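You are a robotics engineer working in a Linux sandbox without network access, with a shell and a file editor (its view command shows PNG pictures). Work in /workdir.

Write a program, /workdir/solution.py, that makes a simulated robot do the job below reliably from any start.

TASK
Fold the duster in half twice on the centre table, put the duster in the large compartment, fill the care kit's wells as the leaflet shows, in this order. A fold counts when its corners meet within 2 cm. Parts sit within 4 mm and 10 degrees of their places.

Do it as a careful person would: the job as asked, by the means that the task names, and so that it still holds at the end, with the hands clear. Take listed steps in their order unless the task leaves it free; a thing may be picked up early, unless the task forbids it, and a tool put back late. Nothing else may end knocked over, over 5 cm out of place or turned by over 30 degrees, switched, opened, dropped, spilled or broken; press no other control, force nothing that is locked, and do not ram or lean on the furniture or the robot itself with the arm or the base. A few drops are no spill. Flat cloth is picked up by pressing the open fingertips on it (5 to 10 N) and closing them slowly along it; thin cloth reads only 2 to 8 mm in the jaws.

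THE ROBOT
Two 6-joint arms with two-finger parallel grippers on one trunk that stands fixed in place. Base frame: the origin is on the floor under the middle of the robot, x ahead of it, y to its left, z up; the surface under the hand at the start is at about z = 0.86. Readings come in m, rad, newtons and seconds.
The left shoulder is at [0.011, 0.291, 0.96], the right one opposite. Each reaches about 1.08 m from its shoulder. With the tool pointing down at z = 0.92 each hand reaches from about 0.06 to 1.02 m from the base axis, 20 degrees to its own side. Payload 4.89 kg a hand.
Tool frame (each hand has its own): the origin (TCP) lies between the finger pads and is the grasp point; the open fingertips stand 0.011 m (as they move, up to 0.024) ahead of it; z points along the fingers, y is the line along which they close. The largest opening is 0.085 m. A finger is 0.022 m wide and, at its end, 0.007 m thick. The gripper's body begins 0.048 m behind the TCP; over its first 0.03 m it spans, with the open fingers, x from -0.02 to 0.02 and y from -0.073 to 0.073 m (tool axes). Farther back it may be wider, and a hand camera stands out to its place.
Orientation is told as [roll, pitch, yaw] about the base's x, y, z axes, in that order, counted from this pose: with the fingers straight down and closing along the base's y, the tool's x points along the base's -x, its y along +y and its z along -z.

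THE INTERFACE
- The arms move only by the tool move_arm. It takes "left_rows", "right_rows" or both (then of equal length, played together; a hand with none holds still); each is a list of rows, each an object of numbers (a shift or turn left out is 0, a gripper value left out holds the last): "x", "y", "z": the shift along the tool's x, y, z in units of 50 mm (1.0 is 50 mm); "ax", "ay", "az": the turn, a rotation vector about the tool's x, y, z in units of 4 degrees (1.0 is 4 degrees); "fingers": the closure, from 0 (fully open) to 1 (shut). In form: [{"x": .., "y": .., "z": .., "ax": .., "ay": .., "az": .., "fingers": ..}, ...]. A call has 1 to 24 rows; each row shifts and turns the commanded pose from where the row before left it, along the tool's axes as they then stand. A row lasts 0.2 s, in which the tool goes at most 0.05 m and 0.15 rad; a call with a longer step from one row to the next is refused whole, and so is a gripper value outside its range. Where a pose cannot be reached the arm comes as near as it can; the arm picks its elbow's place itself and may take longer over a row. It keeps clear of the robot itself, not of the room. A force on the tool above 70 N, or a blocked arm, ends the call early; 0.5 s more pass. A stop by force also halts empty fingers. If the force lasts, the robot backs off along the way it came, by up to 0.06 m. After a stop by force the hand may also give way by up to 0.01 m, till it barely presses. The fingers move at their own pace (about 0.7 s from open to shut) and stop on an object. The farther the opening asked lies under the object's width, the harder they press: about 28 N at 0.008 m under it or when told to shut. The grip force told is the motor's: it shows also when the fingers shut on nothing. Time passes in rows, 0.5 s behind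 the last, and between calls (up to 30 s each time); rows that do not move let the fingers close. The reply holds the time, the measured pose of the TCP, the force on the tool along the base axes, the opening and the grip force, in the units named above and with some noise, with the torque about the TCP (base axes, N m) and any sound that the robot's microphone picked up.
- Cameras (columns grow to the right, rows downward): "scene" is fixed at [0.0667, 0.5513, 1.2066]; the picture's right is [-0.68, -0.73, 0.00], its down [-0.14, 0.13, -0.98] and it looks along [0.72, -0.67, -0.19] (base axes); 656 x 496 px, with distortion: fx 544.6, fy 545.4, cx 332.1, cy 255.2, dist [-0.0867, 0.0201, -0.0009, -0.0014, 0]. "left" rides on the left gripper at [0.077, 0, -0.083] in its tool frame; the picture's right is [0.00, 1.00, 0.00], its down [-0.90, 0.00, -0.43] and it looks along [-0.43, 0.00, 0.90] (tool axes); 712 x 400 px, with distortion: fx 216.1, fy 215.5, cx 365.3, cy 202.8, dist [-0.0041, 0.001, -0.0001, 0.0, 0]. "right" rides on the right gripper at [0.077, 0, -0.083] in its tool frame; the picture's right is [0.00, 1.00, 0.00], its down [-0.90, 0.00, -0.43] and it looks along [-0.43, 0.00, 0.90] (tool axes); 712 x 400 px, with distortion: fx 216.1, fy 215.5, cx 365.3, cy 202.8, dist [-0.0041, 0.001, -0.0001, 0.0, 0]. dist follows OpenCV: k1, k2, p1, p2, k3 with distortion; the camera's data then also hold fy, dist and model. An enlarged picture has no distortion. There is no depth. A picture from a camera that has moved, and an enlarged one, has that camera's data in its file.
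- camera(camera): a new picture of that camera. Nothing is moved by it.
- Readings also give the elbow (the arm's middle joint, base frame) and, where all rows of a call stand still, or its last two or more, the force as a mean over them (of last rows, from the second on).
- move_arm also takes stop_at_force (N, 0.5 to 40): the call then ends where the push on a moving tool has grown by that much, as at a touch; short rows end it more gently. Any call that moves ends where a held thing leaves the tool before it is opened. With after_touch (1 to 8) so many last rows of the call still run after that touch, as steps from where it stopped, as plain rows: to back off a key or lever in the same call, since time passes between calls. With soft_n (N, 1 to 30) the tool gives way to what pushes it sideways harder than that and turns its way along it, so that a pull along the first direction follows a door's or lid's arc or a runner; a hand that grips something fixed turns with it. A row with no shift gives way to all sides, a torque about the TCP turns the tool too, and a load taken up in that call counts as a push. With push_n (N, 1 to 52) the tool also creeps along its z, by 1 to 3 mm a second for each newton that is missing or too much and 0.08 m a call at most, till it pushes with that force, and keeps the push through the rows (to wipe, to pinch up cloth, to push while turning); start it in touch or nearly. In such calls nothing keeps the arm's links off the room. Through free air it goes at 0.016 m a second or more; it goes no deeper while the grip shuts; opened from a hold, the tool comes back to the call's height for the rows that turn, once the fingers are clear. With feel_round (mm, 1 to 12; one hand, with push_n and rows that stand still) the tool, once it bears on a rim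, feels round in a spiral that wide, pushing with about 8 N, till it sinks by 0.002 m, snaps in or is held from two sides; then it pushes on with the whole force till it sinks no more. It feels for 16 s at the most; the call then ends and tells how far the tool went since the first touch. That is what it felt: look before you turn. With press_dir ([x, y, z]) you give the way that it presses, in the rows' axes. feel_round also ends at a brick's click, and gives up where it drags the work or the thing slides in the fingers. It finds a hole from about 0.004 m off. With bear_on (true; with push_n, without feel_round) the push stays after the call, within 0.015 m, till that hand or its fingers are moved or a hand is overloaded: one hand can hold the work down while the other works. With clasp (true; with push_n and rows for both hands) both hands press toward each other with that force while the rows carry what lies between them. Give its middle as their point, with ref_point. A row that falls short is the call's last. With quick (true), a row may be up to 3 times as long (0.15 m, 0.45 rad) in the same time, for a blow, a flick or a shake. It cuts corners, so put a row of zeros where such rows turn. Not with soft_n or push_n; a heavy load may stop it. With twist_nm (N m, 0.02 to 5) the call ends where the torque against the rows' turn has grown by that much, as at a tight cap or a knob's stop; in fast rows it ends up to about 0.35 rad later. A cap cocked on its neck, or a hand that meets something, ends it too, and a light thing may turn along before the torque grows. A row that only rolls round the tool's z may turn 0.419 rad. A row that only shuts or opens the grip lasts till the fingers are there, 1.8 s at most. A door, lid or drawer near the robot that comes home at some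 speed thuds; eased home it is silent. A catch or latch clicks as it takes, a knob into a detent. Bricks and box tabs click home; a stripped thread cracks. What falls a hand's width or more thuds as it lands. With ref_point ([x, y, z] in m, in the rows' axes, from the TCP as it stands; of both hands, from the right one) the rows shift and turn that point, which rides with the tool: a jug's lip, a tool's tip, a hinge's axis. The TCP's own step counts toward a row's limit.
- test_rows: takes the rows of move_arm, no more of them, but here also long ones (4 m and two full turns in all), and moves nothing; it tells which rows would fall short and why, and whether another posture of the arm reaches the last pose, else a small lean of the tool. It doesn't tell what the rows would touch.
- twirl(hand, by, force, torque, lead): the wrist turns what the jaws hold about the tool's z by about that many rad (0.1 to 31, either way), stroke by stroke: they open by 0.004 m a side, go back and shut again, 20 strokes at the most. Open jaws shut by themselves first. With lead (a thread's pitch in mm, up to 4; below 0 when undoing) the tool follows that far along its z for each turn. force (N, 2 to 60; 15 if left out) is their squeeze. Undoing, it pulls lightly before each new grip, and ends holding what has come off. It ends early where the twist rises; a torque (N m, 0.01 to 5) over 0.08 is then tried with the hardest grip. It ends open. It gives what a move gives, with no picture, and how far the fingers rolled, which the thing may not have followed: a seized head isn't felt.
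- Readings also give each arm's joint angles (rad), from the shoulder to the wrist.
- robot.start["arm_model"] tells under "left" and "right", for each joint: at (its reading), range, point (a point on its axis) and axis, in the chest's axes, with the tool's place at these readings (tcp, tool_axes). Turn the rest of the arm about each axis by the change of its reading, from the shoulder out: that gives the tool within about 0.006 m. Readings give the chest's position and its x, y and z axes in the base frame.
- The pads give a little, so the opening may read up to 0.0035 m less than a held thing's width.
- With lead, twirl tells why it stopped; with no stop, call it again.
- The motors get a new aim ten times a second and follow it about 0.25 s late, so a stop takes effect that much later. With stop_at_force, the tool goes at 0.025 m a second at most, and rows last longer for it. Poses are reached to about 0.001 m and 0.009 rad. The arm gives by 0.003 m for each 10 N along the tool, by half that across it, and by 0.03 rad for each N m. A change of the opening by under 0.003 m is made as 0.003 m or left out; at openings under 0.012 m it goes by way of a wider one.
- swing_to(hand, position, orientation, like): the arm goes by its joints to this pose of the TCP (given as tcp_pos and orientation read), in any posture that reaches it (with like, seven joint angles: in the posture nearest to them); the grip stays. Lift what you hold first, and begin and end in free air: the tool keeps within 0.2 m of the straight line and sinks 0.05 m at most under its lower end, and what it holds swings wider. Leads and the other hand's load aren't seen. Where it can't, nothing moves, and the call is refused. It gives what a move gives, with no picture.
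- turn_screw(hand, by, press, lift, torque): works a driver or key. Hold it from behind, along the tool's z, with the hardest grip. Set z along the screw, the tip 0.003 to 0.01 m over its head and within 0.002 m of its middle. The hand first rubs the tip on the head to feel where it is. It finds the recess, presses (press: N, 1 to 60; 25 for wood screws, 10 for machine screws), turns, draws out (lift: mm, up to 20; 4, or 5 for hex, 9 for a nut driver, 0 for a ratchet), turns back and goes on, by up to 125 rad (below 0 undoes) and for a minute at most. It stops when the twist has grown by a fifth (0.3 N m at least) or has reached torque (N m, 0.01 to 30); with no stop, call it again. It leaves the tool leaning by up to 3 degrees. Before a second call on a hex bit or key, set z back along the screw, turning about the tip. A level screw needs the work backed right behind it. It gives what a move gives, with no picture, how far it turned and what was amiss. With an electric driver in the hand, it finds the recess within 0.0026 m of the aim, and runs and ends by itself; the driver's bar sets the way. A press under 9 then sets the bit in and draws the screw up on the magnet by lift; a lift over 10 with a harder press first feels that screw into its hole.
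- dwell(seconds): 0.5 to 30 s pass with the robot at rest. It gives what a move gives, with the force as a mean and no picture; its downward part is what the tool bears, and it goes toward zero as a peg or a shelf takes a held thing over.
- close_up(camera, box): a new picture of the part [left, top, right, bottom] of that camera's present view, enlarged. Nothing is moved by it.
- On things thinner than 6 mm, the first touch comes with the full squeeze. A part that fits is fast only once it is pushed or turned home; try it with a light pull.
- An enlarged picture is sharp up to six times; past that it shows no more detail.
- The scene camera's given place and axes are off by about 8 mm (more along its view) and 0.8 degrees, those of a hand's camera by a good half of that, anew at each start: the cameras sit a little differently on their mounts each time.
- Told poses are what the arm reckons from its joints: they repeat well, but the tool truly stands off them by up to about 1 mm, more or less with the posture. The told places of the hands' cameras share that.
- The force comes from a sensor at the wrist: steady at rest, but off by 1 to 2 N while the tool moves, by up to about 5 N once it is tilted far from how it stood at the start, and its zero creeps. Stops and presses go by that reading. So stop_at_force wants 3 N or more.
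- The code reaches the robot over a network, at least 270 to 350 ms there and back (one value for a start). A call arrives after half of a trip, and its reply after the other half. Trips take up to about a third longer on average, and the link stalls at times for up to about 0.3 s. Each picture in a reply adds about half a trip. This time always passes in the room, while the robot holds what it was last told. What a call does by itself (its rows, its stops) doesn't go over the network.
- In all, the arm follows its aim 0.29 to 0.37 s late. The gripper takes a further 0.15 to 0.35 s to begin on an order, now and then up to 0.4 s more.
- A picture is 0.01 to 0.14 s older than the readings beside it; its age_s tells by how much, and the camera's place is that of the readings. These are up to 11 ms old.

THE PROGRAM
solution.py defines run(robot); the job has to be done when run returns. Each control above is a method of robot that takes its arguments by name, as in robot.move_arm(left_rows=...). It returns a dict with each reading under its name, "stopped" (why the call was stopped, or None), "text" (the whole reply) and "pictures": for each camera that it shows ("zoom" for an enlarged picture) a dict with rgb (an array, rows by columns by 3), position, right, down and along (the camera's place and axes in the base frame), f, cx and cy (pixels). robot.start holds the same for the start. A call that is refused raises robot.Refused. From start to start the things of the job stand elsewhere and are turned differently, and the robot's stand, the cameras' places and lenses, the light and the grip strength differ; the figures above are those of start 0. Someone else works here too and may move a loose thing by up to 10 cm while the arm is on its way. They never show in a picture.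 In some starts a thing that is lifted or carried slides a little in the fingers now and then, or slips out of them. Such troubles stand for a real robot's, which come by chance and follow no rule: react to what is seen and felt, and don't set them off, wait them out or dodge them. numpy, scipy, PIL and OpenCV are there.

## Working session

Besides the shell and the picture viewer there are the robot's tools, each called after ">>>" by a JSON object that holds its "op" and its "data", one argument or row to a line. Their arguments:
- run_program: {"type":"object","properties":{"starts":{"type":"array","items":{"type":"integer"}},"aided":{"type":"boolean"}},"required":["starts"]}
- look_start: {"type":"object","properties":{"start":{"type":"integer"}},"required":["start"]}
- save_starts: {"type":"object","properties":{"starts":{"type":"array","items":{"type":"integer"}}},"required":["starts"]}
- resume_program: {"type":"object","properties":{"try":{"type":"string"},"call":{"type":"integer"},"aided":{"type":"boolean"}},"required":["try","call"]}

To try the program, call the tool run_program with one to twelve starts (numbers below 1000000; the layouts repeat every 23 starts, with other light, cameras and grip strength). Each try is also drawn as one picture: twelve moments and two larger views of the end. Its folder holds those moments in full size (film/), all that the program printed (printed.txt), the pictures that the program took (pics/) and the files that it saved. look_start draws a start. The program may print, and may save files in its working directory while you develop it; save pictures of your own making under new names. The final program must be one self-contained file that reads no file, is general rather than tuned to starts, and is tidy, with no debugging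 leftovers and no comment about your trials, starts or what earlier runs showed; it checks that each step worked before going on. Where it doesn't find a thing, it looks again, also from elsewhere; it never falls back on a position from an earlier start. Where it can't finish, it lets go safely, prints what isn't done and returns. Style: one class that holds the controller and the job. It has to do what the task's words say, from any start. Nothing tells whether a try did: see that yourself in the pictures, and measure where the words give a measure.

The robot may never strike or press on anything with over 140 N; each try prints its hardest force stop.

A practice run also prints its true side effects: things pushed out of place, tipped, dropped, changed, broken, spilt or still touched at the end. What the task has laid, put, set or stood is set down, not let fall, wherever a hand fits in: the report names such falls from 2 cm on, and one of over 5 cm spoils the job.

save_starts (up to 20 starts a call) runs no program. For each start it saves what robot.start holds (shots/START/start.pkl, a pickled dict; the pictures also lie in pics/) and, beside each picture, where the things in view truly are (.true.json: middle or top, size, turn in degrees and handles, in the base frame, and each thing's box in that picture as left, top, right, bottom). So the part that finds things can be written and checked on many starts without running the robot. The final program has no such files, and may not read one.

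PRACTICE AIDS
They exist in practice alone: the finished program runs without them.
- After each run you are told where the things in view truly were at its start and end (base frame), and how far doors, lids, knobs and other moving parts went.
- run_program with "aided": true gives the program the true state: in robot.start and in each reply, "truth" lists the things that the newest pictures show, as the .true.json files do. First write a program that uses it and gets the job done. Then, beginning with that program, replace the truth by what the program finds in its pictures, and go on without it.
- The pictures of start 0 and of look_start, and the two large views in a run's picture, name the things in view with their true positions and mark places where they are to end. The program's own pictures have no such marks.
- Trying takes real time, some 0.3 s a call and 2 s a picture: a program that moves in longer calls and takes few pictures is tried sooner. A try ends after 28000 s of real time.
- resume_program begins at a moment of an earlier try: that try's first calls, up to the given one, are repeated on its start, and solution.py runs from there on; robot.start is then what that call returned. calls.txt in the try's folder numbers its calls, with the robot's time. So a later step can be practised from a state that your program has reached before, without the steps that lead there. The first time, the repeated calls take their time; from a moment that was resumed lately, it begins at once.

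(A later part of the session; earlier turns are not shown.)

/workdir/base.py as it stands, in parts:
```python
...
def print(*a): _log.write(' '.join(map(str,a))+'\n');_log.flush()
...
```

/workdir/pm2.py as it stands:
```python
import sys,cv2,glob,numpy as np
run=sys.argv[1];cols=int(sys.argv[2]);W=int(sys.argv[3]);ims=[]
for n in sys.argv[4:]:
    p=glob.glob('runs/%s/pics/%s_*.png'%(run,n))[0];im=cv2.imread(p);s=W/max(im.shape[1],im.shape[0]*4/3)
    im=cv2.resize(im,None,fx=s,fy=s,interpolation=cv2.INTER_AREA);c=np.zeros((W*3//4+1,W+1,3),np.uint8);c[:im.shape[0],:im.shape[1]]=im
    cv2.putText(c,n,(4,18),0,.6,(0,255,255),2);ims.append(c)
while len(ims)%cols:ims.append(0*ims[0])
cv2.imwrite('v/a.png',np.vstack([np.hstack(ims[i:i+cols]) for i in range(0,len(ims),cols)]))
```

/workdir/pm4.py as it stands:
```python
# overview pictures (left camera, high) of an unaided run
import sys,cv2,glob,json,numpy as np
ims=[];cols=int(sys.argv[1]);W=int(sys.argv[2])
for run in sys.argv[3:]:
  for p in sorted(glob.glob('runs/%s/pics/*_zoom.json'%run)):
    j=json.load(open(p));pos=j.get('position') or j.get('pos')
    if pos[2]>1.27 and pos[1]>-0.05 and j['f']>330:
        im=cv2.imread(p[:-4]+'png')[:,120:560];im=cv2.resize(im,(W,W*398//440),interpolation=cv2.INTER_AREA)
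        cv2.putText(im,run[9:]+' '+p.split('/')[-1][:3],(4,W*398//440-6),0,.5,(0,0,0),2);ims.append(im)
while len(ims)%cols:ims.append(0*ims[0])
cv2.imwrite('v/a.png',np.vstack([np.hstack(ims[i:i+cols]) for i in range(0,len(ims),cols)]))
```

```bash
cd /workdir; sed -n 222,241p src/30_camera.py; sed -n 300,459p src/30_camera.py
```

```text
    def unhidden(self, view, name=None):
        """The mask of the pixels that neither the fingers nor the other parts cover, nor, for a black part, the case's walls."""
        mask = view["free"].copy()
        if name and PARTS[name]["shape"][0][3] == "black":
            near, far, right, left = CASE_AREA
            for wall in ((near, near, right, left), (far, far, right, left), (near, far, right, right), (near, far, left, left),
                         (near, far, PLATE_AREA[3], COMPARTMENT_AREA[2])):
                centre, axes, half = box_on(self.case, widened(wall, 0.002), BOARD, RIM)
                self.blank(mask, view, centre + (half * CORNERS) @ axes.T)
        if self.grip:
            self.blank(mask, view, view["tool"][0] + self.load["right"][:-8, :3] @ view["tool"][1].T)
        distances = {other: np.linalg.norm(self.middle(other) - view["position"]) for other in self.parts}
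        for other, part in self.parts.items():
            if other != name and part["mark"] > 0 and distances[other] < distances.get(name, 9) + 0.01:
                for radius, low, high, _ in PARTS[other]["shape"]:
                    low = PLATE - CASE_FLOOR if other in self.seated and low == 0 else low - 0.001
                    self.blank(mask, view, outline(view, part["foot"][None], part["axis"][None],
                                                   (radius + 0.001, low, high + 0.001))[0][0])
        return mask

                now = gaps(values)
                slopes = np.stack([gaps(values + 1e-3 * step) - now for step in np.eye(len(values))], 1) / 1e-3
                weights = shares * trusts / (1 + (now / (0.3 * reach + roughness)) ** 2) / 0.0001 ** 2
                values = values - np.linalg.solve(slopes.T * weights @ slopes + np.eye(len(values)),
                                                  slopes.T * weights @ now + values)
        centre, turned, shifted = posed(values)
        foot, axis = centre - half * turned @ axis, turned @ axis
        fitting = np.sum(shares * trusts * (np.abs(gaps(values)) < 0.0007 + roughness)) / max(shares.sum(), 0.6)
        shown, visible = self.evidence(name, shifted, masks, foot[None], axis[None], 0.0015)
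        return {"foot": foot, "axis": axis, "mark": np.sqrt(shown[0] * fitting), "visible": visible[0]}

    def best_fits(self, name, views, masks, foot, axis, play, count):
        """Fits the most promising few of many rough poses."""
        marks = self.evidence(name, views, masks, foot, axis, 0.0025)[0]
        radius, _, body, _ = PARTS[name]["shape"][0]
        others = [other for other, part in self.parts.items() if other == name or part["mark"] == 0]
        for height in (0.3 * body, 0.7 * body):
            marks[self.distance(foot + height * axis, [*others, *self.fixtures]) < radius - 0.004] = 0
        for _ in range(count):
            best = np.argmax(marks)
            if marks[best] > 0.15:
                yield self.fit_part(name, views, foot[best], axis[best], play(axis[best]), masks)
            marks[(np.linalg.norm(foot - foot[best], axis=1) < 0.012) & (axis @ axis[best] > 0.95)] = 0

    def search(self, name, views, places, askew):
        """The best pose of a part near any of the given places (standing, lying or, if asked, askew) and its close rivals."""
        radius, _, body, colour = PARTS[name]["shape"][0]
        half = self.length(name) / 2
        masks = [self.unhidden(view, name) for view in views]
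        floor = places + (self.support(places) - places[:, 2])[:, None] * UP
        lures = []
        for view, mask in zip(views, masks):
            busy = np.linalg.norm(cv2.morphologyEx(view["tones"], cv2.MORPH_GRADIENT, np.ones((3, 3))), axis=-1)
            lure = (likeness(view, colour) * mask * (0.1 + np.minimum(2 * busy / COLOURS[colour][3], 1) ** 2)).astype(np.float32)
            size = radius * view["focal"][0] / max(view["position"][2] - PLATE, 0.1)
            lures.append(cv2.GaussianBlur(lure, (0, 0), size) - 0.7 * cv2.GaussianBlur(lure, (0, 0), 2.5 * size))

        def tilted(tilt, count, around=2 * np.pi):
            return [np.cos(tilt) * UP + np.sin(tilt) * heading(angle) for angle in np.arange(count) * around / count]

        ends = len(PARTS[name]["shape"])
        postures = [([UP] + tilted(0.38, 4 if half < radius else 0), half, 700),
                    (tilted(np.pi / 2, 10 * ends, np.pi * ends), radius, 700)]
        if askew:
            postures += [(tilted(tilt, 14), body / 2 * np.cos(tilt) + radius * np.sin(tilt) - 0.005, 300)
                         for tilt in (0.4, 0.8, 1.2)]
        found = []
        for axes, rise, count in postures:
            middles = floor + rise * UP
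            lure = np.max([sample(image, project(view, middles)[:, None])[:, 0] for view, image in zip(views, lures)], 0)
            middles = middles[np.argsort(-lure)[:count]]
            axis = np.repeat(axes, len(middles), 0)
            foot = np.tile(middles, (len(axes), 1)) - axis * (half if rise == half else body / 2)
            found += self.best_fits(name, views, masks, foot, axis, lambda rough: freedom(rough, 0.01 if askew else 0.003, 0.15),
                                    4 if count > 300 else 2)
        rivals = []
        for part in sorted(found, key=lambda part: -part["mark"]):
            apart = all(np.linalg.norm(part["foot"] - other["foot"] + half * (part["axis"] - other["axis"])) > 0.02
                        for other in rivals)
            if apart and part["mark"] > max([0.7 * SURE] + [other["mark"] - 0.15 for other in rivals]):
                rivals.append(part)
        return rivals[:3]

    def top_first(self, name, views, part):
        """Turns a lying part's pose end for end if its seam, or else its place beside the board, says so."""
        foot, axis, length = part["foot"], part["axis"], self.length(name)
        if len(PARTS[name]["shape"]) > 1:
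            return part
        vote = 10 * axis[2] if abs(axis[2]) > 0.5 else 0.02 * np.sign(axis @ (foot - at_height(self.bench, foot[2])))
        for view in views if PARTS[name]["seam"] and abs(axis[2]) <= 0.5 else ():
            near = unit(np.cross(axis, np.cross(view["position"] - foot, axis)))
            band = PARTS[name]["shape"][0][0] * turn(np.linspace(-0.9, 0.9, 15)[:, None] * axis) @ near
            for sign, height in ((1, SEAM * length), (-1, (1 - SEAM) * length)):
                pixels = project(view, foot + (height + np.arange(-0.0035, 0.0036, 0.00025))[:, None, None] * axis + band)
                if sample(view["free"], pixels).min() > 0.99:
                    tones = sample(view["tones"], pixels)
                    line = np.median(np.linalg.norm(2 * tones[5:-5] - tones[:-10] - tones[10:], axis=-1), 1)
                    vote += sign * line.max()
        return part if vote > 0 else {**part, "foot": foot + length * axis, "axis": -axis}

    def levelled(self, name, views, part):
        """A fitted pose made exact if the part plainly stands or lies on a level surface, else None."""
        radius, _, body, _ = PARTS[name]["shape"][0]
        foot, axis = part["foot"], part["axis"]
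        under = self.support(foot + np.outer([0.005, body - 0.005], axis))
        if axis[2] > np.cos(0.2):
            top = foot + axis * self.length(name)
            foot, axis = at_height(top, self.support(top, radius / 2)), UP
        elif abs(axis[2]) < 0.3 and under[0] == under[1]:
            foot, axis = at_height(foot, under[0] + radius), unit(at_height(axis, 0))
        else:
            return None
        level = self.fit_part(name, views, foot, axis, freedom(axis))
        in_case = inside(in_frame(self.case, foot), CASE_AREA, 0.01)
        return level if level["mark"] > part["mark"] - 0.15 and not in_case else None

    def inspect(self, name, guess):
        """Measures a part's doubtful pose from close by and from three sides."""
        half = self.length(name) / 2
        middle = guess["foot"] + half * guess["axis"]
        views = [self.look("right", middle, 0.23, half + 0.025, turn(lean) @ turn(yaw * UP) @ TOOL_DOWN)
                 for yaw, lean in ((1.2, vec(0.3, 0, 0)), (0, vec(0, -0.3, 0)), (-1.2, vec(-0.3, 0, 0)))]
        places = at_height(middle, 0) + grid(widened((0, 0, 0, 0), 0.025), 0.002, 0).reshape(-1, 3)
        fits = [self.fit_part(name, views, guess["foot"], guess["axis"], freedom(guess["axis"], 0.02, 0.3)),
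                *self.search(name, views, places, True)]
        part = self.top_first(name, views, max(fits, key=lambda part: part["mark"]))
        log("inspected", name, guess["mark"], part["mark"], self.err(name, part))
        return self.levelled(name, views, part) or part

    def sits(self, name, views):
        """Whether views show a part standing in its well; two views also tell it from one that stands on the rim."""
        well = self.well(name)
        part = self.fit_part(name, views, well, UP, freedom(UP))
        raised = self.fit_part(name, views, at_height(well, PLATE), UP, freedom(UP))["mark"] if len(views) > 1 else 0.0
        log("sits", name, len(views), part["mark"], raised, (part["foot"] - well) * 1000)
        least, play = (LIKELY, 0.003 + 0.002 * len(views)) if name in self.seated else (0.75 * SURE, 0.0045)
        return part["mark"] > max(least, raised - 0.03) and np.linalg.norm(part["foot"] - well) < play

    def check_case(self):
        """Finds the case anew and sees which parts sit in their wells; returns the views of the plate."""
        self.look_for_case()
        views = [self.look("right", self.plate_middle() + 0.02 * UP, 0.28, vec(0.13, 0.1, 0.02),
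                           turn(vec(roll, 0.1, 0)) @ TOOL_DOWN) for roll in (0.4, -0.4)]
        if len(self.seated) < 6:
            self.set_case(self.fit_case(views, self.case)[0])
        for _ in range(2 * (len(self.seated) > 3)):
            shifts = [self.fit_part(name, views, self.well(name), UP, freedom(UP))["foot"] - self.well(name)
                      for name in self.seated]
            self.set_case(self.case + at_height(np.median(shifts, 0), 0))
        self.seated = {name for name in PARTS if self.sits(name, views)}
        self.set_case(self.case)
        return views

    def survey(self):
        """Looks for all parts: in front of the case first, then farther round for those that are missing."""
        self.fixtures["unseen"] = [UNSEEN]
        views, doubts = self.check_case() if self.parts else [], {}
        wanted = sorted(set(PARTS) - self.seated, key=lambda name: list(COLOURS).index(PARTS[name]["shape"][0][3]))
        for name in set(wanted) & set(self.parts):
            self.parts[name]["mark"] = 0.0
        near, _, right, left = self.board
        for x, ys in ((near + 0.05, (right + 0.03, (right + left) / 2, left)), (near + 0.2, (left, 0, right - 0.05)),
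                      (near + 0.12, (right - 0.12, -0.1, 0.1, left + 0.15))):
            if not wanted:
                break
            views += [self.look("right", placed(self.bench, vec(x, y, PLATE)), 0.31, vec(0.12, 0.19, 0)) for y in ys]
            places = placed(self.bench, grid((near - 0.06, x + 0.13, min(ys) - 0.18, max(ys) + 0.16), 0.004, 0).reshape(-1, 3))
            for name in list(wanted):
                rivals = self.search(name, views, places, len(views) > 5)
                log("search", name, len(views), vec(0, *[r["mark"] for r in rivals]), self.err(name, rivals[0]) if rivals else "")
                if rivals:
                    level = self.levelled(name, views, self.top_first(name, views, rivals[0]))
                    self.parts[name] = level or rivals[0]
                    doubts[name] = [] if level and len(rivals) == 1 else rivals
                    if rivals[0]["mark"] > (SURE if PARTS[name]["shape"][0][3] not in ("black", "white") else 0.55):
                        wanted.remove(name)
        for name, rivals in doubts.items():
            if rivals:
                self.parts[name] = max((self.inspect(name, rival) for rival in rivals), key=lambda part: part["mark"])
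        del self.fixtures["unseen"]
```

```bash
cd /workdir; python3 - <<'E'
import glob,json
o=[]
for p in sorted(glob.glob('/workdir/runs/048_start129/pics/*.json'),key=lambda p:int(p.split('/')[-1].split('_')[0])):
    o.append(p.split('/')[-1][:-5].replace('_right','C').replace('_zoom','Z').replace('_left','L'))
print(' '.join(o[40:125]));print(len(o),o[-3:])
print(open(p).read()[:600])
E
```

```text
132C 135C 137C 152Z 172Z 190Z 208Z 217Z 227Z 228Z 235Z 243Z 254Z 255Z 262Z 272Z 282Z 283Z 290Z 299Z 303Z 310C 312C 321Z 324Z 327Z 330Z 333Z 336Z 339Z 342Z 345C 346Z 354C 356C 358C 360C 362C 364C 377C 378Z 386C 388C 390C 392C 394C 398Z 406Z 408C 409Z 417C 419C 422C 424C 426C 429Z 439Z 441C 442Z 448C 450C 452C 455C 461Z 464Z 467Z 470Z 473Z 476Z 479Z 483Z 486Z 488C 489Z 495C 497C 499C 502Z 515Z 517C 518Z 526C 528C 530C 532C
455 ['1621Z', '1624Z', '1627Z']
{"position": [0.7871, -0.3648, 1.1935], "right": [-0.0034, 0.9959, -0.0898], "down": [0.8801, 0.0457, 0.4726], "along": [0.4747, -0.0774, -0.8767], "f": 447.2, "cx": 341.9, "cy": 365.9, "age_s": 0.044}
```

```bash
cd /workdir; python3 pm2.py 048_start129 4 320 345 346 354 356 358 360 362 364 377 378 386 388 394 398 406 408
```

```text
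(no output)
```

View /workdir/v/a.png

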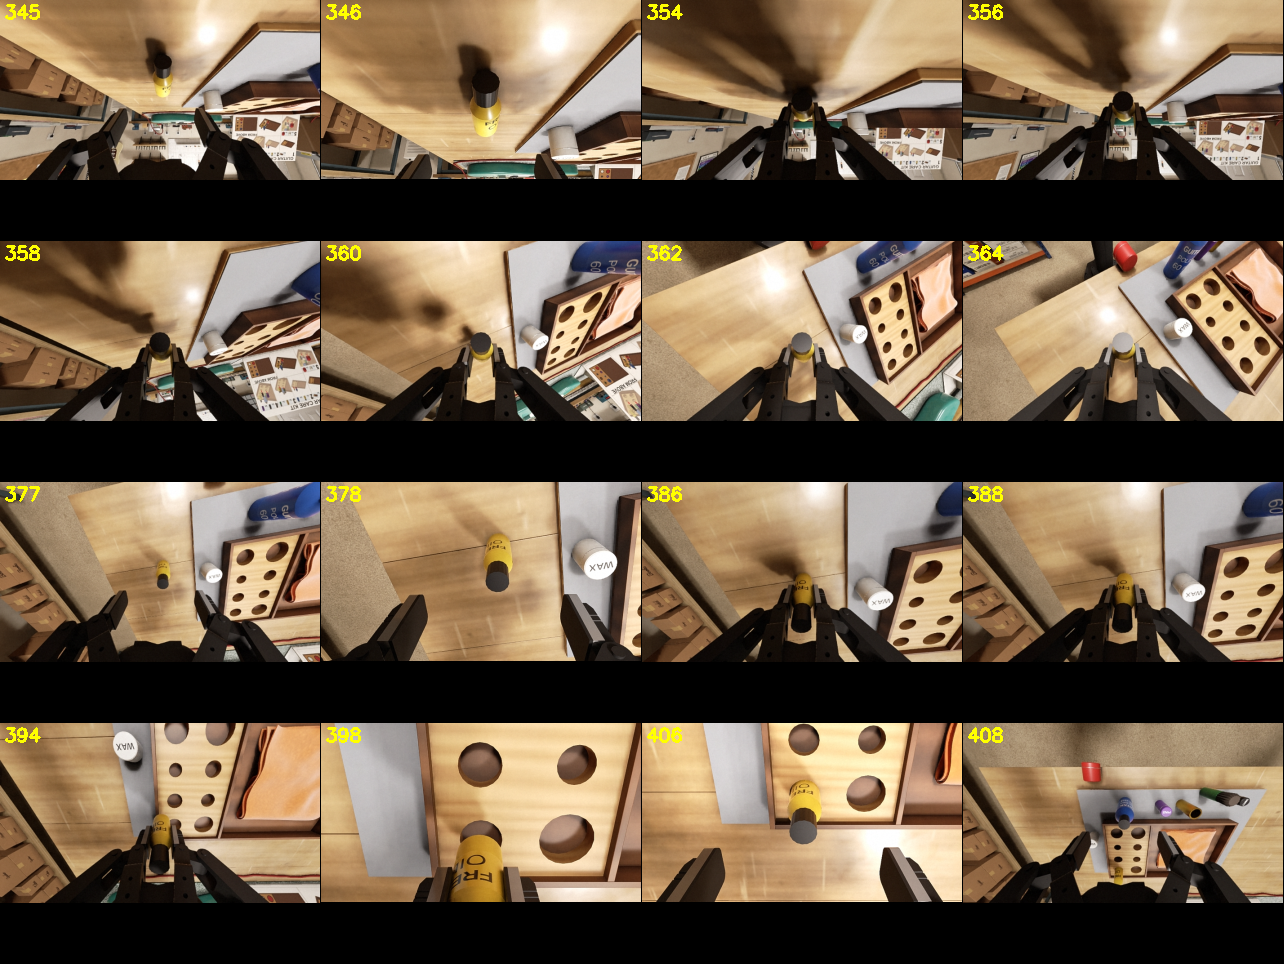

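```bash
cd /workdir; python3 - <<'E'
import glob,json
o=[]
for p in sorted(glob.glob('/workdir/runs/048_start129/pics/*.json'),key=lambda p:int(p.split('/')[-1].split('_')[0])):
    o.append(p.split('/')[-1][:-5].replace('_right','C').replace('_zoom','Z').replace('_left','L'))
print(' '.join(x for x in o if 680<int(x[:-1].split('_')[0].rstrip('CZL') or 0)<1260))
E
```

```text
685C 687C 689C 691C 694Z 702Z 705Z 708Z 712Z 715Z 718Z 721Z 724Z 727Z 730Z 733Z 736Z 739Z 742Z 746Z 749Z 752Z 754C 755Z 762Z 765Z 768Z 771Z 774Z 777Z 780Z 783Z 786Z 790Z 793Z 796Z 799Z 802Z 805Z 807C 808Z 816C 818C 820C 823Z 827C 829C 831C 833C 836C 848C 849Z 857C 859C 861C 863C 866Z 870C 872C 874C 876C 878C 888C 889Z 891C 892Z 899C 901C 903C 905C 908Z 912C 914C 916C 918C 920C 932C 933Z 941C 943C 945C 947C 951Z 955C 957C 959C 961C 963C 975C 976Z 978C 979Z 987C 989C 991C 993C 996Z 1000C 1002C 1004C 1006C 1008C 1018C 1019Z 1027C 1029C 1031C 1033C 1036Z 1040C 1042C 1044C 1046C 1048C 1060C 1061Z 1069C 1071C 1073C 1076C 1079Z 1083C 1085C 1087C 1089C 1091C 1102C 1103Z 1106Z 1109Z 1112Z 1115Z 1118Z 1121Z 1124Z 1127Z 1130Z 1133Z 1136Z 1140Z 1143Z 1146Z 1149Z 1152Z 1155Z 1158Z 1160Z 1168C 1170C 1172C 1174C 1176C 1178C 1180C 1182C 1184C 1186C 1188C 1201C 1202Z 1210C 1212C 1214C 1216C 1219Z 1223C 1225C 1227C 1229C 1242Z 1245Z 1248Z 1251Z 1254Z 1257Z
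```

```bash
cd /workdir; python3 pm2.py 048_start129 4 320 702 705 708 712 715 718 721 746 749 752 754 755 762 765 768 808 816 820 823 827
```

```text
(no output)
```

View /workdir/v/a.png

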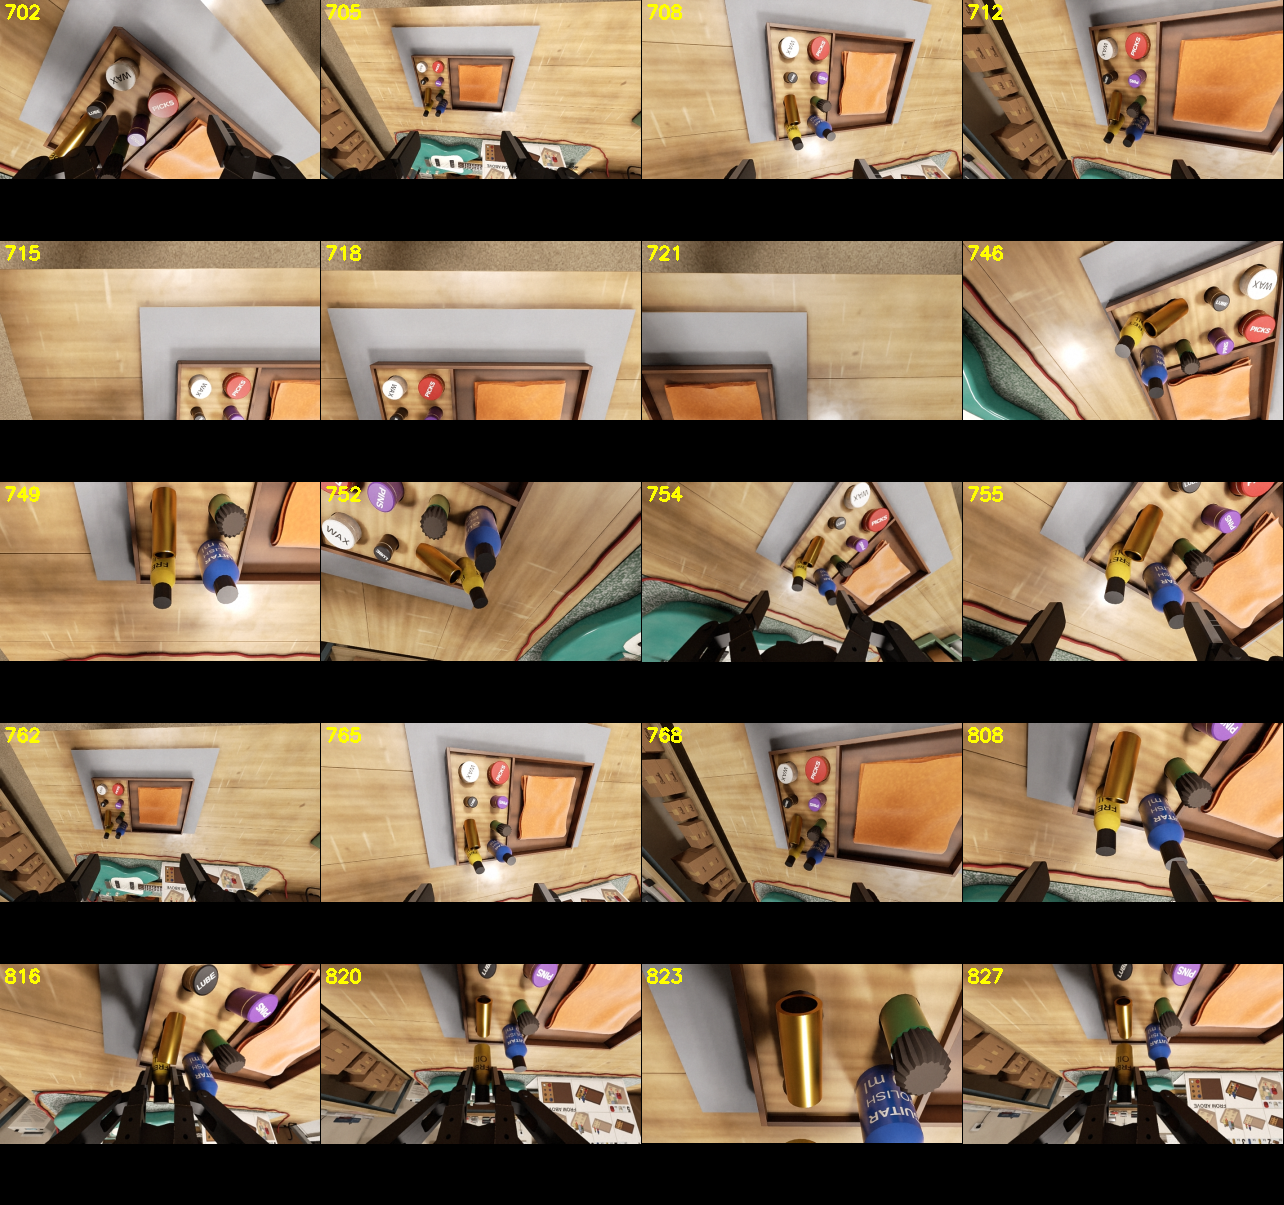

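```bash
cd /workdir; python3 pm2.py 048_start129 4 320 442 448 452 455 461 464 467 479 483 486 489 495 499 502 515 518
```

```text
(no output)
```

View /workdir/v/a.png

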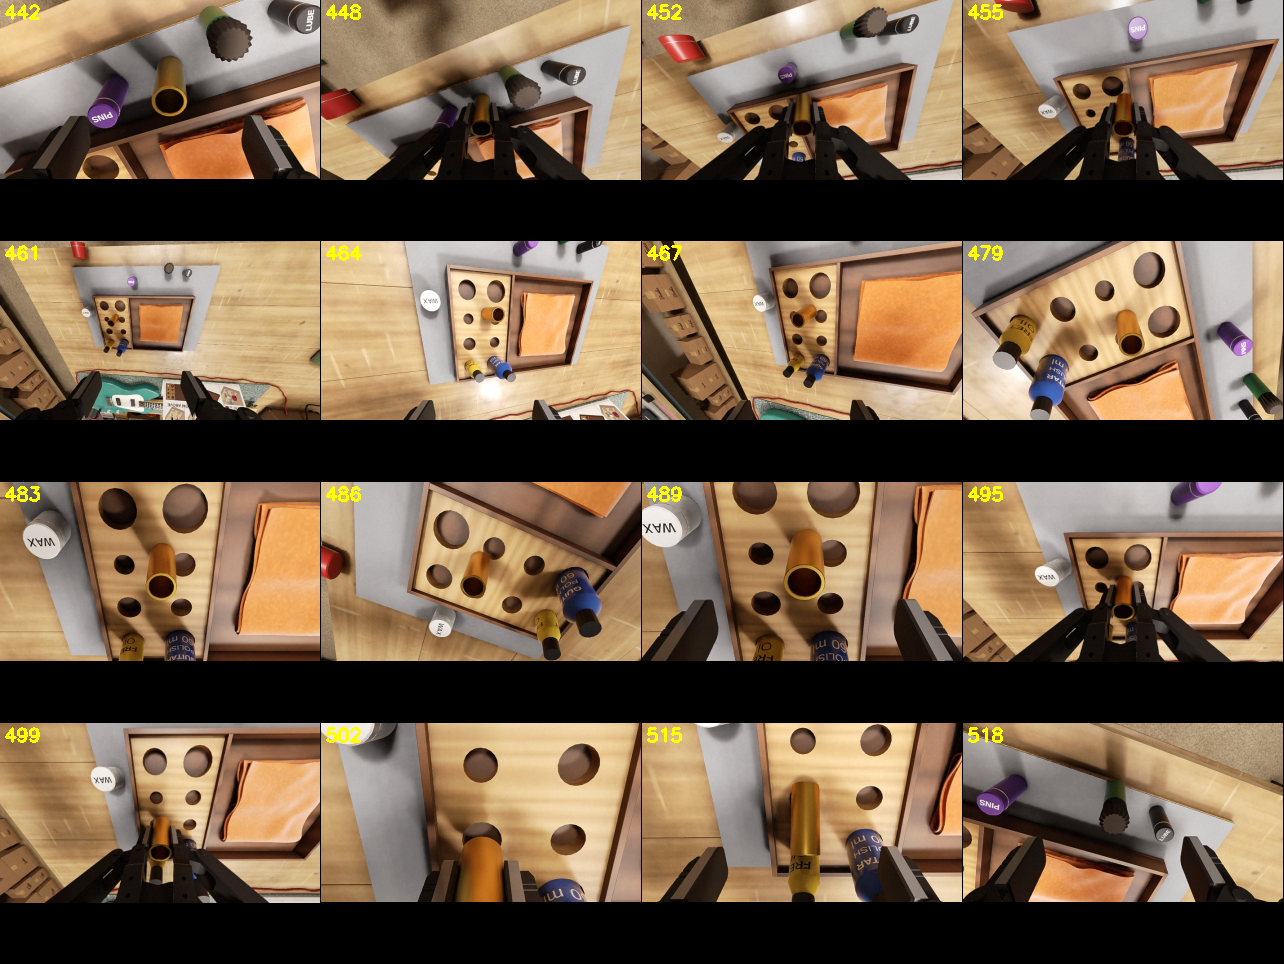

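```bash
cd /workdir; sed -n 436,460p runs/048_start129/calls.txt | tr '\n' ';'; python3 pm4.py 8 160 048_start132; cp v/a.png v/b.png; ls runs/048_start125/pics | grep png | sort -n | tail -22 | tr '\n' ' '
```

```text
436 912.5 s close_up;437 915.4 s move_arm;438 918.5 s move_arm;439 919.6 s move_arm;440 926.8 s move_arm;441 928.0 s dwell;442 928.6 s camera;443 930.1 s move_arm;444 930.4 s camera;445 932.3 s move_arm;446 932.6 s camera;447 933.9 s move_arm;448 935.0 s move_arm;449 935.3 s close_up;450 936.6 s move_arm;451 938.1 s move_arm;452 939.2 s move_arm;453 940.3 s move_arm;454 941.5 s move_arm;455 943.3 s move_arm;456 959.0 s move_arm;457 960.4 s move_arm;458 962.5 s move_arm;459 964.6 s move_arm;460 966.7 s move_arm;880_zoom.png 888_right.png 890_right.png 892_right.png 895_right.png 901_zoom.png 904_zoom.png 907_zoom.png 910_zoom.png 913_zoom.png 916_zoom.png 918_right.png 919_zoom.png 927_right.png 929_right.png 931_right.png 933_right.png 936_zoom.png 946_zoom.png 949_zoom.png 952_zoom.png 955_zoom.png 
```

View /workdir/v/b.png

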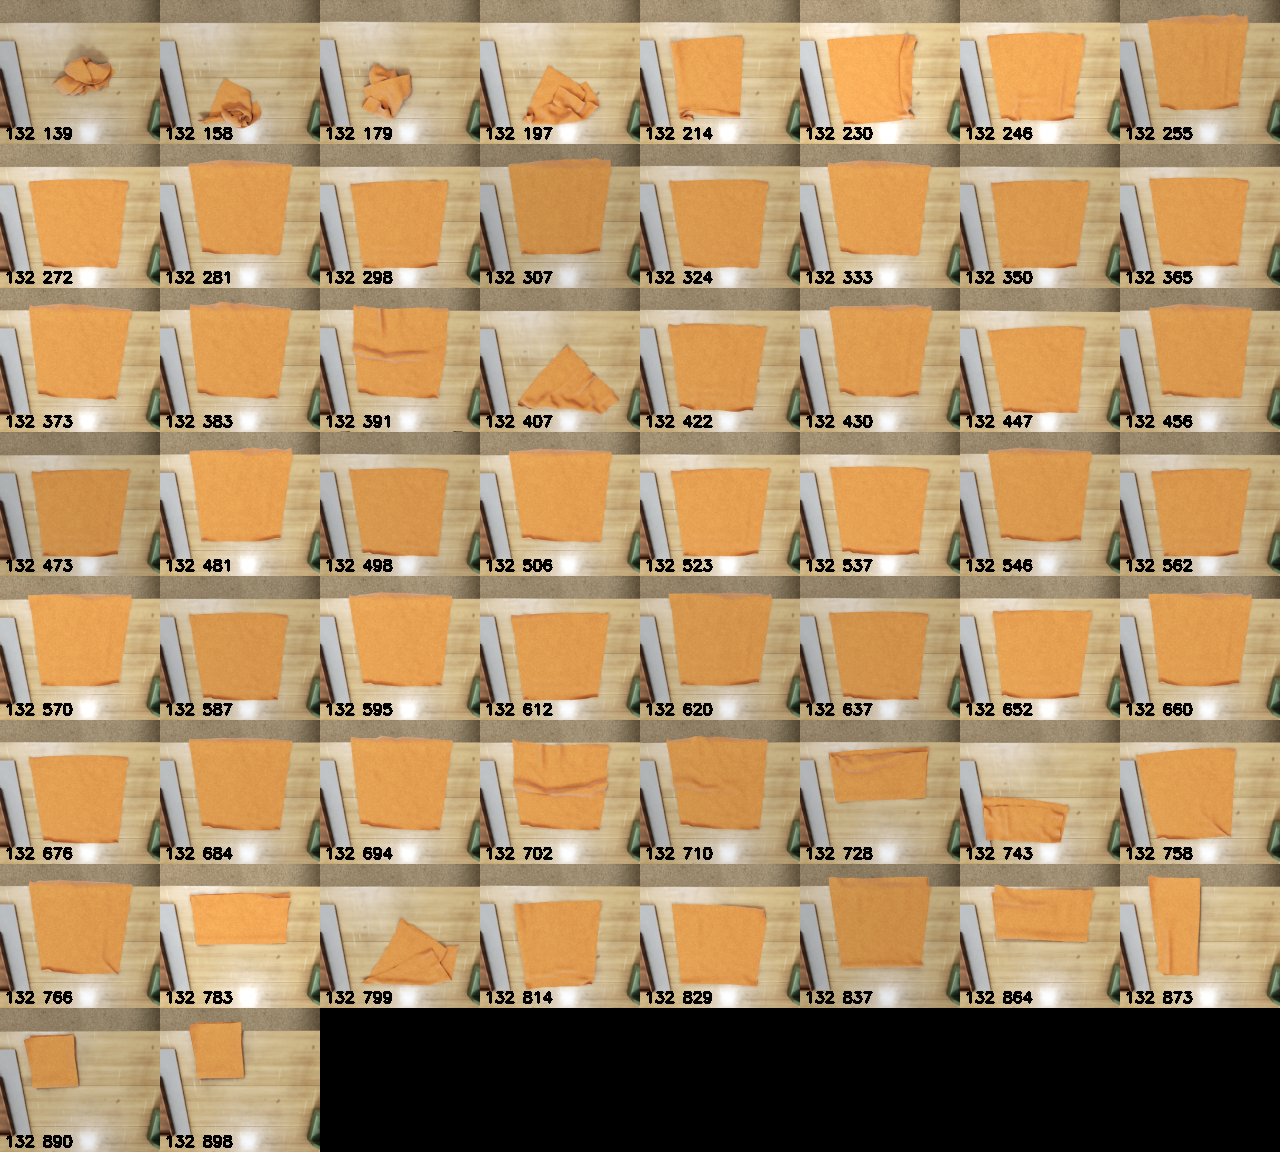

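```bash
cd /workdir; sed -n 1,330p src/50_duster.py
```

```text
    # ---- seeing the duster ----

    def find_work_area(self):
        """Finds the bare table to the left of the board: from the table's edge, and up to the green tape dispenser."""
        near, far, _, left = self.board
        cells = grid((near - 0.14, far + 0.1, left + 0.03, left + 0.7), 0.002, TABLE)
        for ahead, aside in ((0.08, 0.25), (0.04, 0.2), (0.12, 0.3)):
            view = self.look("left", placed(self.bench, vec(near + ahead, left + aside, TABLE)), 0.5, vec(0.26, 0.42, 0))
            pixels = project(view, placed(self.bench, cells))
            rise = np.median(np.diff(sample(view["tones"][..., 1], pixels[:70, :200]), axis=0), 1)
            if rise.max() > 0.025:
                break
        else:
            raise Trouble("the table's edge was not found")
        edge = cells[np.argmax(rise) + 1, 0, 0]
        green = ndimage.binary_opening(sample(likeness(view, "green"), pixels) > 0.5, iterations=4)
        green &= cells[..., 1] > left + 0.25
        x, y, _ = cells[green].min(0) if green.any() else cells[-1, -1]
        self.fixtures["dispenser"] = [box_on(self.bench, (x - 0.005, x + 0.5, y - 0.005, y + 0.5), TABLE, TABLE + 0.21)]
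        self.fixtures["beside the dispenser"] = [box_on(self.bench, (edge, x + 0.5, y + 0.15, y + 0.5), TABLE, TABLE + 0.3)]
        self.zone = edge, far + 0.09, left, min(y, left + 0.5)

    def adjust_left_camera(self):
        """Finds, with the case's wells, how the left hand's camera is mounted."""
        views = [self.look("left", self.plate_middle(), distance, vec(0.11, 0.07, 0), turn(yaw * UP) @ TOOL_DOWN)
                 for yaw, distance in ((-1.9, 0.27), (-0.6, 0.33), (0.9, 0.27))]
        self.fit_mount("left", views, 0.001)
        self.balance(self.developed(self.picture("left")))

    def measure_edge(self):
        """Measures the table's near edge from close by and from over the table, where its front face does not show."""
        view = self.look("left", self.on_table(0.07, 0.17, 0), 0.3, vec(0.11, 0.18, 0))
        cells = grid((self.zone[0] - 0.025, self.zone[0] + 0.025, self.zone[2] + 0.02, self.zone[2] + 0.33), 0.0005, TABLE)
        tones = sample(view["tones"], project(view, placed(self.bench, cells)))
        step = ndimage.gaussian_filter1d(np.median(np.linalg.norm(tones[4:] - tones[:-4], axis=-1), 1), 2)
        self.zone = cells[2 + np.argmax(step), 0, 0], *self.zone[1:]
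        self.fixtures["table"] = [box_on(self.bench, (self.zone[0], 1.0, -2.0, 2.0), 0.0, TABLE)]

    def on_table(self, ahead, aside, up):
        """A place told from the work area's near right corner."""
        return placed(self.bench, vec(self.zone[0] + ahead, self.zone[2] + aside, TABLE + up))

    def off_corner(self, points):
        """How far places lie from the work area's near right corner: ahead, aside and up."""
        return in_frame(self.bench, points) - vec(self.zone[0], self.zone[2], TABLE)

    def duster_in(self, view, area, height=TABLE + 0.003):
        """The duster's outline within an area of the board's frame: its border, its corners and its size."""
        cells = placed(self.bench, grid(area, 0.001, height))
        pixels = project(view, cells)
        shown = sample(self.unhidden(view), pixels) > 0.99
        colours, raw = sample(view["colours"], pixels), sample(view["rgb"], pixels)
        colours[inside(in_frame(self.case, cells), CASE_AREA, 0.012) & (colours[..., 0] - colours[..., 2] < 0.55)] = 1.0
        mask = cloth_mask(redness_of(colours, raw), shown) if shown.mean() > 0.1 else None
        if mask is None or mask.sum() < 1500:
            return None
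        border = cells[0, 0] + 0.001 * border_of(mask) @ turn(self.bench[2] * UP).T
        shade = np.log(cv2.GaussianBlur(colours[..., 1], (0, 0), 1.5) + 0.1)
        ripple = np.abs(shade - cv2.GaussianBlur(shade * mask, (0, 0), 8) / (cv2.GaussianBlur(1.0 * mask, (0, 0), 8) + 1e-6))
        depth, hidden = ndimage.distance_transform_edt(mask), ~ndimage.binary_erosion(shown, iterations=3)
        corners = corners_of(border)
        for corner in corners:
            apart = np.linalg.norm(cells - corner["point"], axis=-1)
            rough = np.percentile(np.append(ripple[(depth > 5) & (apart < 0.045)], 0), 95)
            corner["mark"] = corner["square"] * np.exp(-(rough / 0.12) ** 2) * (apart[hidden].min() > 0.006)
        return {"border": border, "corners": corners, "area": mask.sum() * 1e-6, "whole": np.sum(mask & hidden) < 100,
                "inner": cells[depth > min(25, 0.7 * depth.max())], "wrinkles": cells[(ripple > 0.08) & (depth > 13)], "mask": mask, "colours": colours, "cells": cells}

    def see_duster(self):
        """Looks at the work area from above, and farther round if the duster is not there."""
        near, far, right, left = self.zone
        for aside in (0.0, -0.25, 0.2):
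            area = near - 0.05, far + 0.3 * abs(aside), right - 0.04 + aside, left + aside
            pose = self.viewpoint("left", self.on_table(0.15, 0.2 + aside, 0), 0.49, alone=True)
            self.travel({"right": self.rest_pose("right"), "left": pose}, FULL_OPENING)
            self.call("dwell", seconds=0.5)
            duster = self.duster_in(self.close_up("left", placed(self.bench, grid(area, 0.01, TABLE))), area)
            if duster:
                return {**duster, "whole": duster["whole"] and aside == 0}
        raise Trouble("the duster was not found")

    def edge_holds(self, duster):
        """Pairs of places to pinch on one hem, at a corner and as far from it as the hem can be followed.

        A tuck falls out where it hangs crosswise, so hems along which the duster is at its longest are worth most.
        """
        border, holds = duster["border"], []
        for corner, way in itertools.product(duster["corners"] if duster["area"] > 0.33 * DUSTER ** 2 else [], (-1, 1)):
            count, end = straight_run(border, corner["index"], way), None
            for other in duster["corners"]:
                steps = way * (other["index"] - corner["index"]) % len(border)
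                apart = np.linalg.norm(other["point"] - corner["point"])
                if other["mark"] > 0.3 and 0.9 * DUSTER < 0.001 * steps < 1.1 * DUSTER and 0.75 * DUSTER < apart < 1.06 * DUSTER:
                    count, end = steps, other
            if count > 115 and corner["mark"] > 0.1:
                hem = stretch_of(border, corner["index"], corner["index"] + way * count)
                along = unit(hem[-1] - hem[0])
                first = corner["point"] + BESIDE * corner["sides"][way] + WITHIN * corner["sides"][-way]
                last = (end["point"] + BESIDE * end["sides"][-way] + WITHIN * end["sides"][way] if end
                        else hem[-20 - count // 18] + WITHIN * way * np.cross(UP, along))
                extent = np.ptp(border @ along) + 0.02 * abs(along @ heading(self.bench[2]))
                worth = 0.001 * count * (corner["mark"] + (end["mark"] if end else 0.0)) ** 0.5
                worth *= np.clip(extent / DUSTER, 0.88, 1) ** 6
                holds.append({"points": np.array([first, last]), "slack": False, "length": DUSTER - WITHIN - 0.015,
                              "worth": worth})
        return holds

    @staticmethod
    def tip_holds(duster):
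        """Pairs of places to pinch: at a tip of the outline, and beside another tip that lies far from it.

        Held askew like this, the duster's free corners do not come to lie on each other.
        """
        border, holds = duster["border"], []
        for (tip, other), way in itertools.product(itertools.permutations(duster["corners"], 2), (-1, 1)):
            index = other["index"] + 85 * way
            middle, along, wavy = line_through(stretch_of(border, index - 15, index + 15))
            points = np.array([tip["point"] + 0.024 * tip["inward"], middle + 0.012 * np.cross(UP, along)])
            span = min(np.linalg.norm(tip["point"] - other["point"]), 0.25, np.linalg.norm(points[1] - points[0]) + 0.08)
            holds.append({"points": points, "slack": True, "length": 0.27,
                          "worth": 0.15 * span * (1 + 0.4 * tip["mark"] + 0.2 * other["mark"] - min(100 * wavy, 0.3))})
        return holds

    def lenience(self):
        """By how much more a corner may be flawed: a second layer blurs the outline, and a long struggle asks for less."""
        return 0.008 if self.folds else 0.0004 * max(self.rounds - ROUNDS / 2, 0)

    def side_to_hold(self, duster):
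        """The ends, from right to left, of the side to take the duster by; None if it does not lie fit for that.

        One layer wrinkles if it is turned far, so there it has to be the near side. Its far part need not be flat.
        """
        box = rectangle_round(duster["border"])
        sides = np.stack([box, np.roll(box, 1, 0)], 1)
        if self.folds:
            sizes = np.sort(np.linalg.norm(sides[:2, 1] - sides[:2, 0], axis=1))
            log("sizes", sizes * 1000)
            dog_eared = any(np.sum(np.linalg.norm(duster["wrinkles"] - corner, axis=1) < 0.06) > 25 for corner in box)
            log("eared", dog_eared)
            fit = not dog_eared and np.abs(sizes - vec(DUSTER / 2, DUSTER / self.folds) - SPRING).max() < MISFIT
            length, play, least = DUSTER / 2 + SPRING, 0.014, -0.3
        else:
            fit, length, play, least = duster["area"] > 0.66 * DUSTER ** 2, DUSTER, 0.012, 0.93
        left = heading(self.bench[2] + np.pi / 2 - 0.3 * (self.folds == 1))
        for ends in sorted(sides, key=lambda ends: -unit(ends[1] - ends[0]) @ left):
            ends, flaw = measured_side(duster["border"], ends)
            side = ends[1] - ends[0]
            if fit and unit(side) @ left > least:
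                log("side", self.folds, flaw * 1000, (length - np.linalg.norm(side)) * 1000, self.side_err(ends))
                mendable = not self.folds and flaw <= corner_cuts(duster["border"], ends).max() < DOG_EAR
                if (mendable or flaw < ROUGH_FLAW + self.lenience()) and abs(np.linalg.norm(side) - length) < play:
                    return ends
        return None

    def trailing_side(self, ahead):
        """The ends of the side that trails so far from the table's edge, each seen from the hand on its side, and its flaw."""
        aside = self.off_corner(self.tips())[:, 1] + vec(-INSET, INSET)
        ends, borders = np.array([self.on_table(ahead, y, 0.003) for y in aside]), []
        for hand, end in zip(HANDS, ends):
            x, y, _ = in_frame(self.bench, end)
            area = x - 0.07, x + 0.095, y - 0.085 + 0.01 * SIDE[hand], y + 0.085 + 0.01 * SIDE[hand]
            patch = self.duster_in(self.close_up(hand, placed(self.bench, grid(area, 0.005, TABLE))), area)
            if patch is None:
                return ends, np.inf
            borders.append(patch["border"][inside(in_frame(self.bench, patch["border"]), area, -0.004)])
        return measured_side(np.vstack(borders), ends)

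    def lies_stowed(self):
        """Whether the duster is seen lying in the compartment, still folded."""
        self.rest("left")
        self.look_for_case()
        middle = placed(self.case, vec(0, (COMPARTMENT_AREA[2] + COMPARTMENT_AREA[3]) / 2, CASE_FLOOR))
        view = self.look("right", middle, 0.36, vec(0.15, 0.15, 0))
        x, y, _ = in_frame(self.bench, middle)
        duster = self.duster_in(view, widened((x, x, y, y), 0.15), CASE_FLOOR + 0.008)
        if duster is None:
            return False
        box = rectangle_round(duster["border"])
        sizes = np.linalg.norm(box[1:3] - box[:2], axis=1)
        log("stowed sizes", sizes * 1000, duster["area"] / DUSTER ** 2)
        return (np.abs(sizes - DUSTER / 2 - SPRING).max() < MISFIT
                and inside(in_frame(self.case, duster["border"]), COMPARTMENT_AREA, 0.005).all())

    # ---- planning for two hands on the duster ----

    def leant_options(self, hand, tip, wanted, grip):
        """Poses near wanted axes that put the fingertips at a place, their balls, and the cost of those in reach and clear.

        For a pinch they lean only about their closing direction, so that both touch, and the corners that touch are aimed.
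        """
        if grip == "shut":
            (axes, lean), twist = self.leanings(wanted), 0.0
        else:
            level = np.cross(UP, unit(at_height(wanted[:, 2], 0)))
            leans, twists, pivot = ((np.arange(-14, 15) * 0.05, np.arange(-2, 3) * 0.3, wanted[:, 1]) if grip == "pinch"
                                    else (np.arange(-1, 5) * 0.07, np.arange(-2, 3) * 0.1, level))
            lean, twist = np.reshape(np.meshgrid(leans, twists), (2, -1))
            axes = turn(np.outer(twist, UP)) @ turn(np.outer(lean, pivot)) @ wanted
        opening = PINCH_OPENING * (grip == "pinch")
        points = tip - tip_ahead(opening) * axes[..., 2]
        if grip == "pinch":
            points += 0.009 * np.clip(6 * axes[:, 2, :1], -1, 1) * axes[..., 0]
        if grip != "clamp":
            points[:, 2] = tip[2] - (axes[:, 2] @ self.finger_balls(opening)[:, :3].T).min(1)
        centres, radii = self.balls(hand, points, axes, opening, fingers=False)
        good = self.reachable(hand, points, axes) & ((self.distance(centres) - radii).min(-1) > 0.01)
        if grip == "clamp":
            good &= self.reachable(hand, points - 0.02 * heading(self.bench[2]), axes)
        return {"points": points, "axes": axes, "centres": centres.astype(np.float32), "radii": radii.astype(np.float32),
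                "cost": np.where(good, lean ** 2 + twist ** 2, np.inf)}

    def both(self, tips, lean, facing, grip="shut", before=None, limit=1.5):
        """The best poses for the hands at two tips, leant about their line and with the cameras along it, and the cost.

        Poses that point like those before are preferred.
        """
        line = unit(at_height(tips[1] - tips[0], 0))
        options = [self.leant_options(hand, tip, turn(-lean * line) @ tool_axes(-UP, np.cross(way * line, UP)), grip)
                   for hand, tip, way in zip(HANDS, tips, facing)]
        for hand, option in zip(HANDS, options) if before else ():
            option["cost"] += 0.3 * np.sum((option["axes"][..., 2] - before[hand][1][:, 2]) ** 2, -1)
        cost = np.add.outer(*[option["cost"] for option in options])
        order = np.argsort(cost, axis=None)[:np.sum(cost < limit)]
        for chunk in filter(len, np.split(order, range(10, len(order), 200))):
            pairs = np.unravel_index(chunk, cost.shape)
            balls = [(option["centres"][picks], option["radii"]) for option, picks in zip(options, pairs)]
            apart = self.gap_between(*balls) > (PINCH_GAP if grip == "pinch" else 0.016)
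            if apart.any():
                best = tuple(picks[np.argmax(apart)] for picks in pairs)
                poses = [(option["points"][pick], option["axes"][pick]) for option, pick in zip(options, best)]
                return dict(zip(HANDS, poses)), cost[best]
        return None, np.inf

    def course_cost(self, stations, facing, grip, limit):
        """The cost of gripping at the first station and going through the others without a wrist unwinding."""
        total, before = 0.0, None
        for index, (tips, lean) in enumerate(stations):
            weight = 1 / (len(stations) - 1) if index else 3.0
            poses, cost = self.both(tips, lean, facing, "shut" if index else grip,
                                    limit=min((limit - total) / weight, 1.4 if index else 1.0))
            total += weight * cost
            if poses is None:
                return np.inf
            rolls = vec(*[self.skeleton(hand, poses[hand][0][None], poses[hand][1][None])["roll"][0] for hand in HANDS])
            if index and np.abs(rolls - before).max() > np.pi:
                return np.inf
            before = rolls
        return total

    def best_course(self, points, courses, grip):
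        """Shares two places to grip out to the hands, and picks the cameras' facing and one of the courses; None if none will do.

        A course has a cost, and a way that gives its stations (the fingertips and their lean) for the span between them.
        """
        best, span = None, np.linalg.norm(points[1] - points[0])
        grips = [(points, 0.0), (points[::-1], 0.0)] if grip == "pinch" else [(points, CLAMP_LEAN)]
        for (shared, lean), (extra, way) in itertools.product(grips, courses):
            stations = way(span)
            extra += 0.1 * (1 - unit(shared[1] - shared[0]) @ unit(np.diff(stations[-1][0], axis=0)[0]))
            for facing in ((1, -1), (-1, -1), (1, 1), (-1, 1))[::1 if span > 0.17 else -1]:
                limit = best["cost"] if best else np.inf
                cost = extra + self.course_cost([(shared, lean), *stations], facing, grip, limit - extra)
                if cost < limit:
                    best = {"cost": cost, "poses": self.both(shared, lean, facing, grip)[0], "way": way, "facing": facing}
        return best

    def over_the_edge(self, length):
        """The way that lays down what hangs so far from the fingertips: down beyond the table's edge and in over it.

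        The edge sweeps the hem backward, so that it cannot tuck under.
        """
        def way(span):
            aside = np.clip((self.zone[3] - self.zone[2] - span) / 2, 0.045, MARGIN + INSET)
            return [(np.array([self.on_table(ahead, y, up) for y in (aside, aside + span)]), 0.0)
                    for ahead, up in ((-0.045, length + 0.05), (-0.045, 0.025 + 0.25 * length), (0.05, 0.04),
                                      (length + 0.01, 0.028), (length + 0.03, 0.013))]
        return way

    def stowing_courses(self):
        """Ways to bring the hanging duster over the compartment and lay it down there, best with the hands backing."""
        near, far, right, left = COMPARTMENT_AREA
        for angle, side, aside in itertools.product(np.radians([90, 0, 180]), (-1, 1), (0.0, 0.012)):
            line = heading(angle)
            away = side * np.cross(line, UP)
            middle = vec((near + far) / 2 - aside * abs(line[0]), (right + left) / 2 + aside * abs(line[1]), CASE_FLOOR)

            def way(span, middle=middle, away=away, line=line, side=side):
                path = [(middle + vec(-0.04, 0.22, STOW_PATH[0][1]), 0.0)]
                path += [(middle + s * away + h * UP, lean) for s, h, lean in STOW_PATH]
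                return [(placed(self.case, point + np.outer([-0.5, 0.5], span * line)), -side * lean) for point, lean in path]
            yield 10 * aside + 0.3 * (side > 0), way

    # ---- handling the duster ----

    def tips(self):
        return np.array([point + tip_ahead(0) * axes[:, 2] for point, axes in map(self.pose, HANDS)])

    def span(self):
        return np.linalg.norm(np.diff(self.tips(), axis=0))

    def holding(self):
        """The hands that have cloth between their shut fingers."""
        return [hand for hand in HANDS if EMPTY < self.width(hand) < 0.02 and self.state[hand + "_grip_force"] > 1]

    def lead(self, plan, stations, step, **options):
        """Takes the hands that hold the duster through stations; their line turns without shrinking."""
        ways, now = [self.aim], self.tips()
        for tips, lean in stations:
            first, last = now[1] - now[0], tips[1] - tips[0]
            angle = np.arctan2(np.cross(first, last)[2], first @ last)
            count = int(max(abs(angle) / 0.25, np.linalg.norm(tips - now, axis=1).max() / 0.07)) + 1
            for share in np.arange(1, count + 1) / count:
                line = (1 - share) * turn(share * angle * UP) @ first + share * turn((share - 1) * angle * UP) @ last
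                middle = (1 - share) * now.mean(0) + share * tips.mean(0)
                poses = self.both(middle + np.outer([-0.5, 0.5], line), lean, plan["facing"], before=ways[-1])[0]
                ways += [poses] if poses else []
            now = tips
        if poses is None:
            raise Trouble("the hands cannot take the duster there")
        stop = self.move(ways[1:], step, 0.0, **options)
        if stop or len(self.holding()) < 2:
            raise Trouble("the duster slipped, or the arms were stopped")

    def lift(self, plan, height):
        self.lead(plan, [(at_height(self.tips().T, [TABLE + height] * 2).T, 0.0)], 0.025)

    def pinch(self, poses):
        """Presses the open fingertips on the cloth, closes them slowly and lifts a little."""
        self.travel({hand: self.within_reach(hand, point + 0.06 * UP, axes) for hand, (point, axes) in poses.items()},
```

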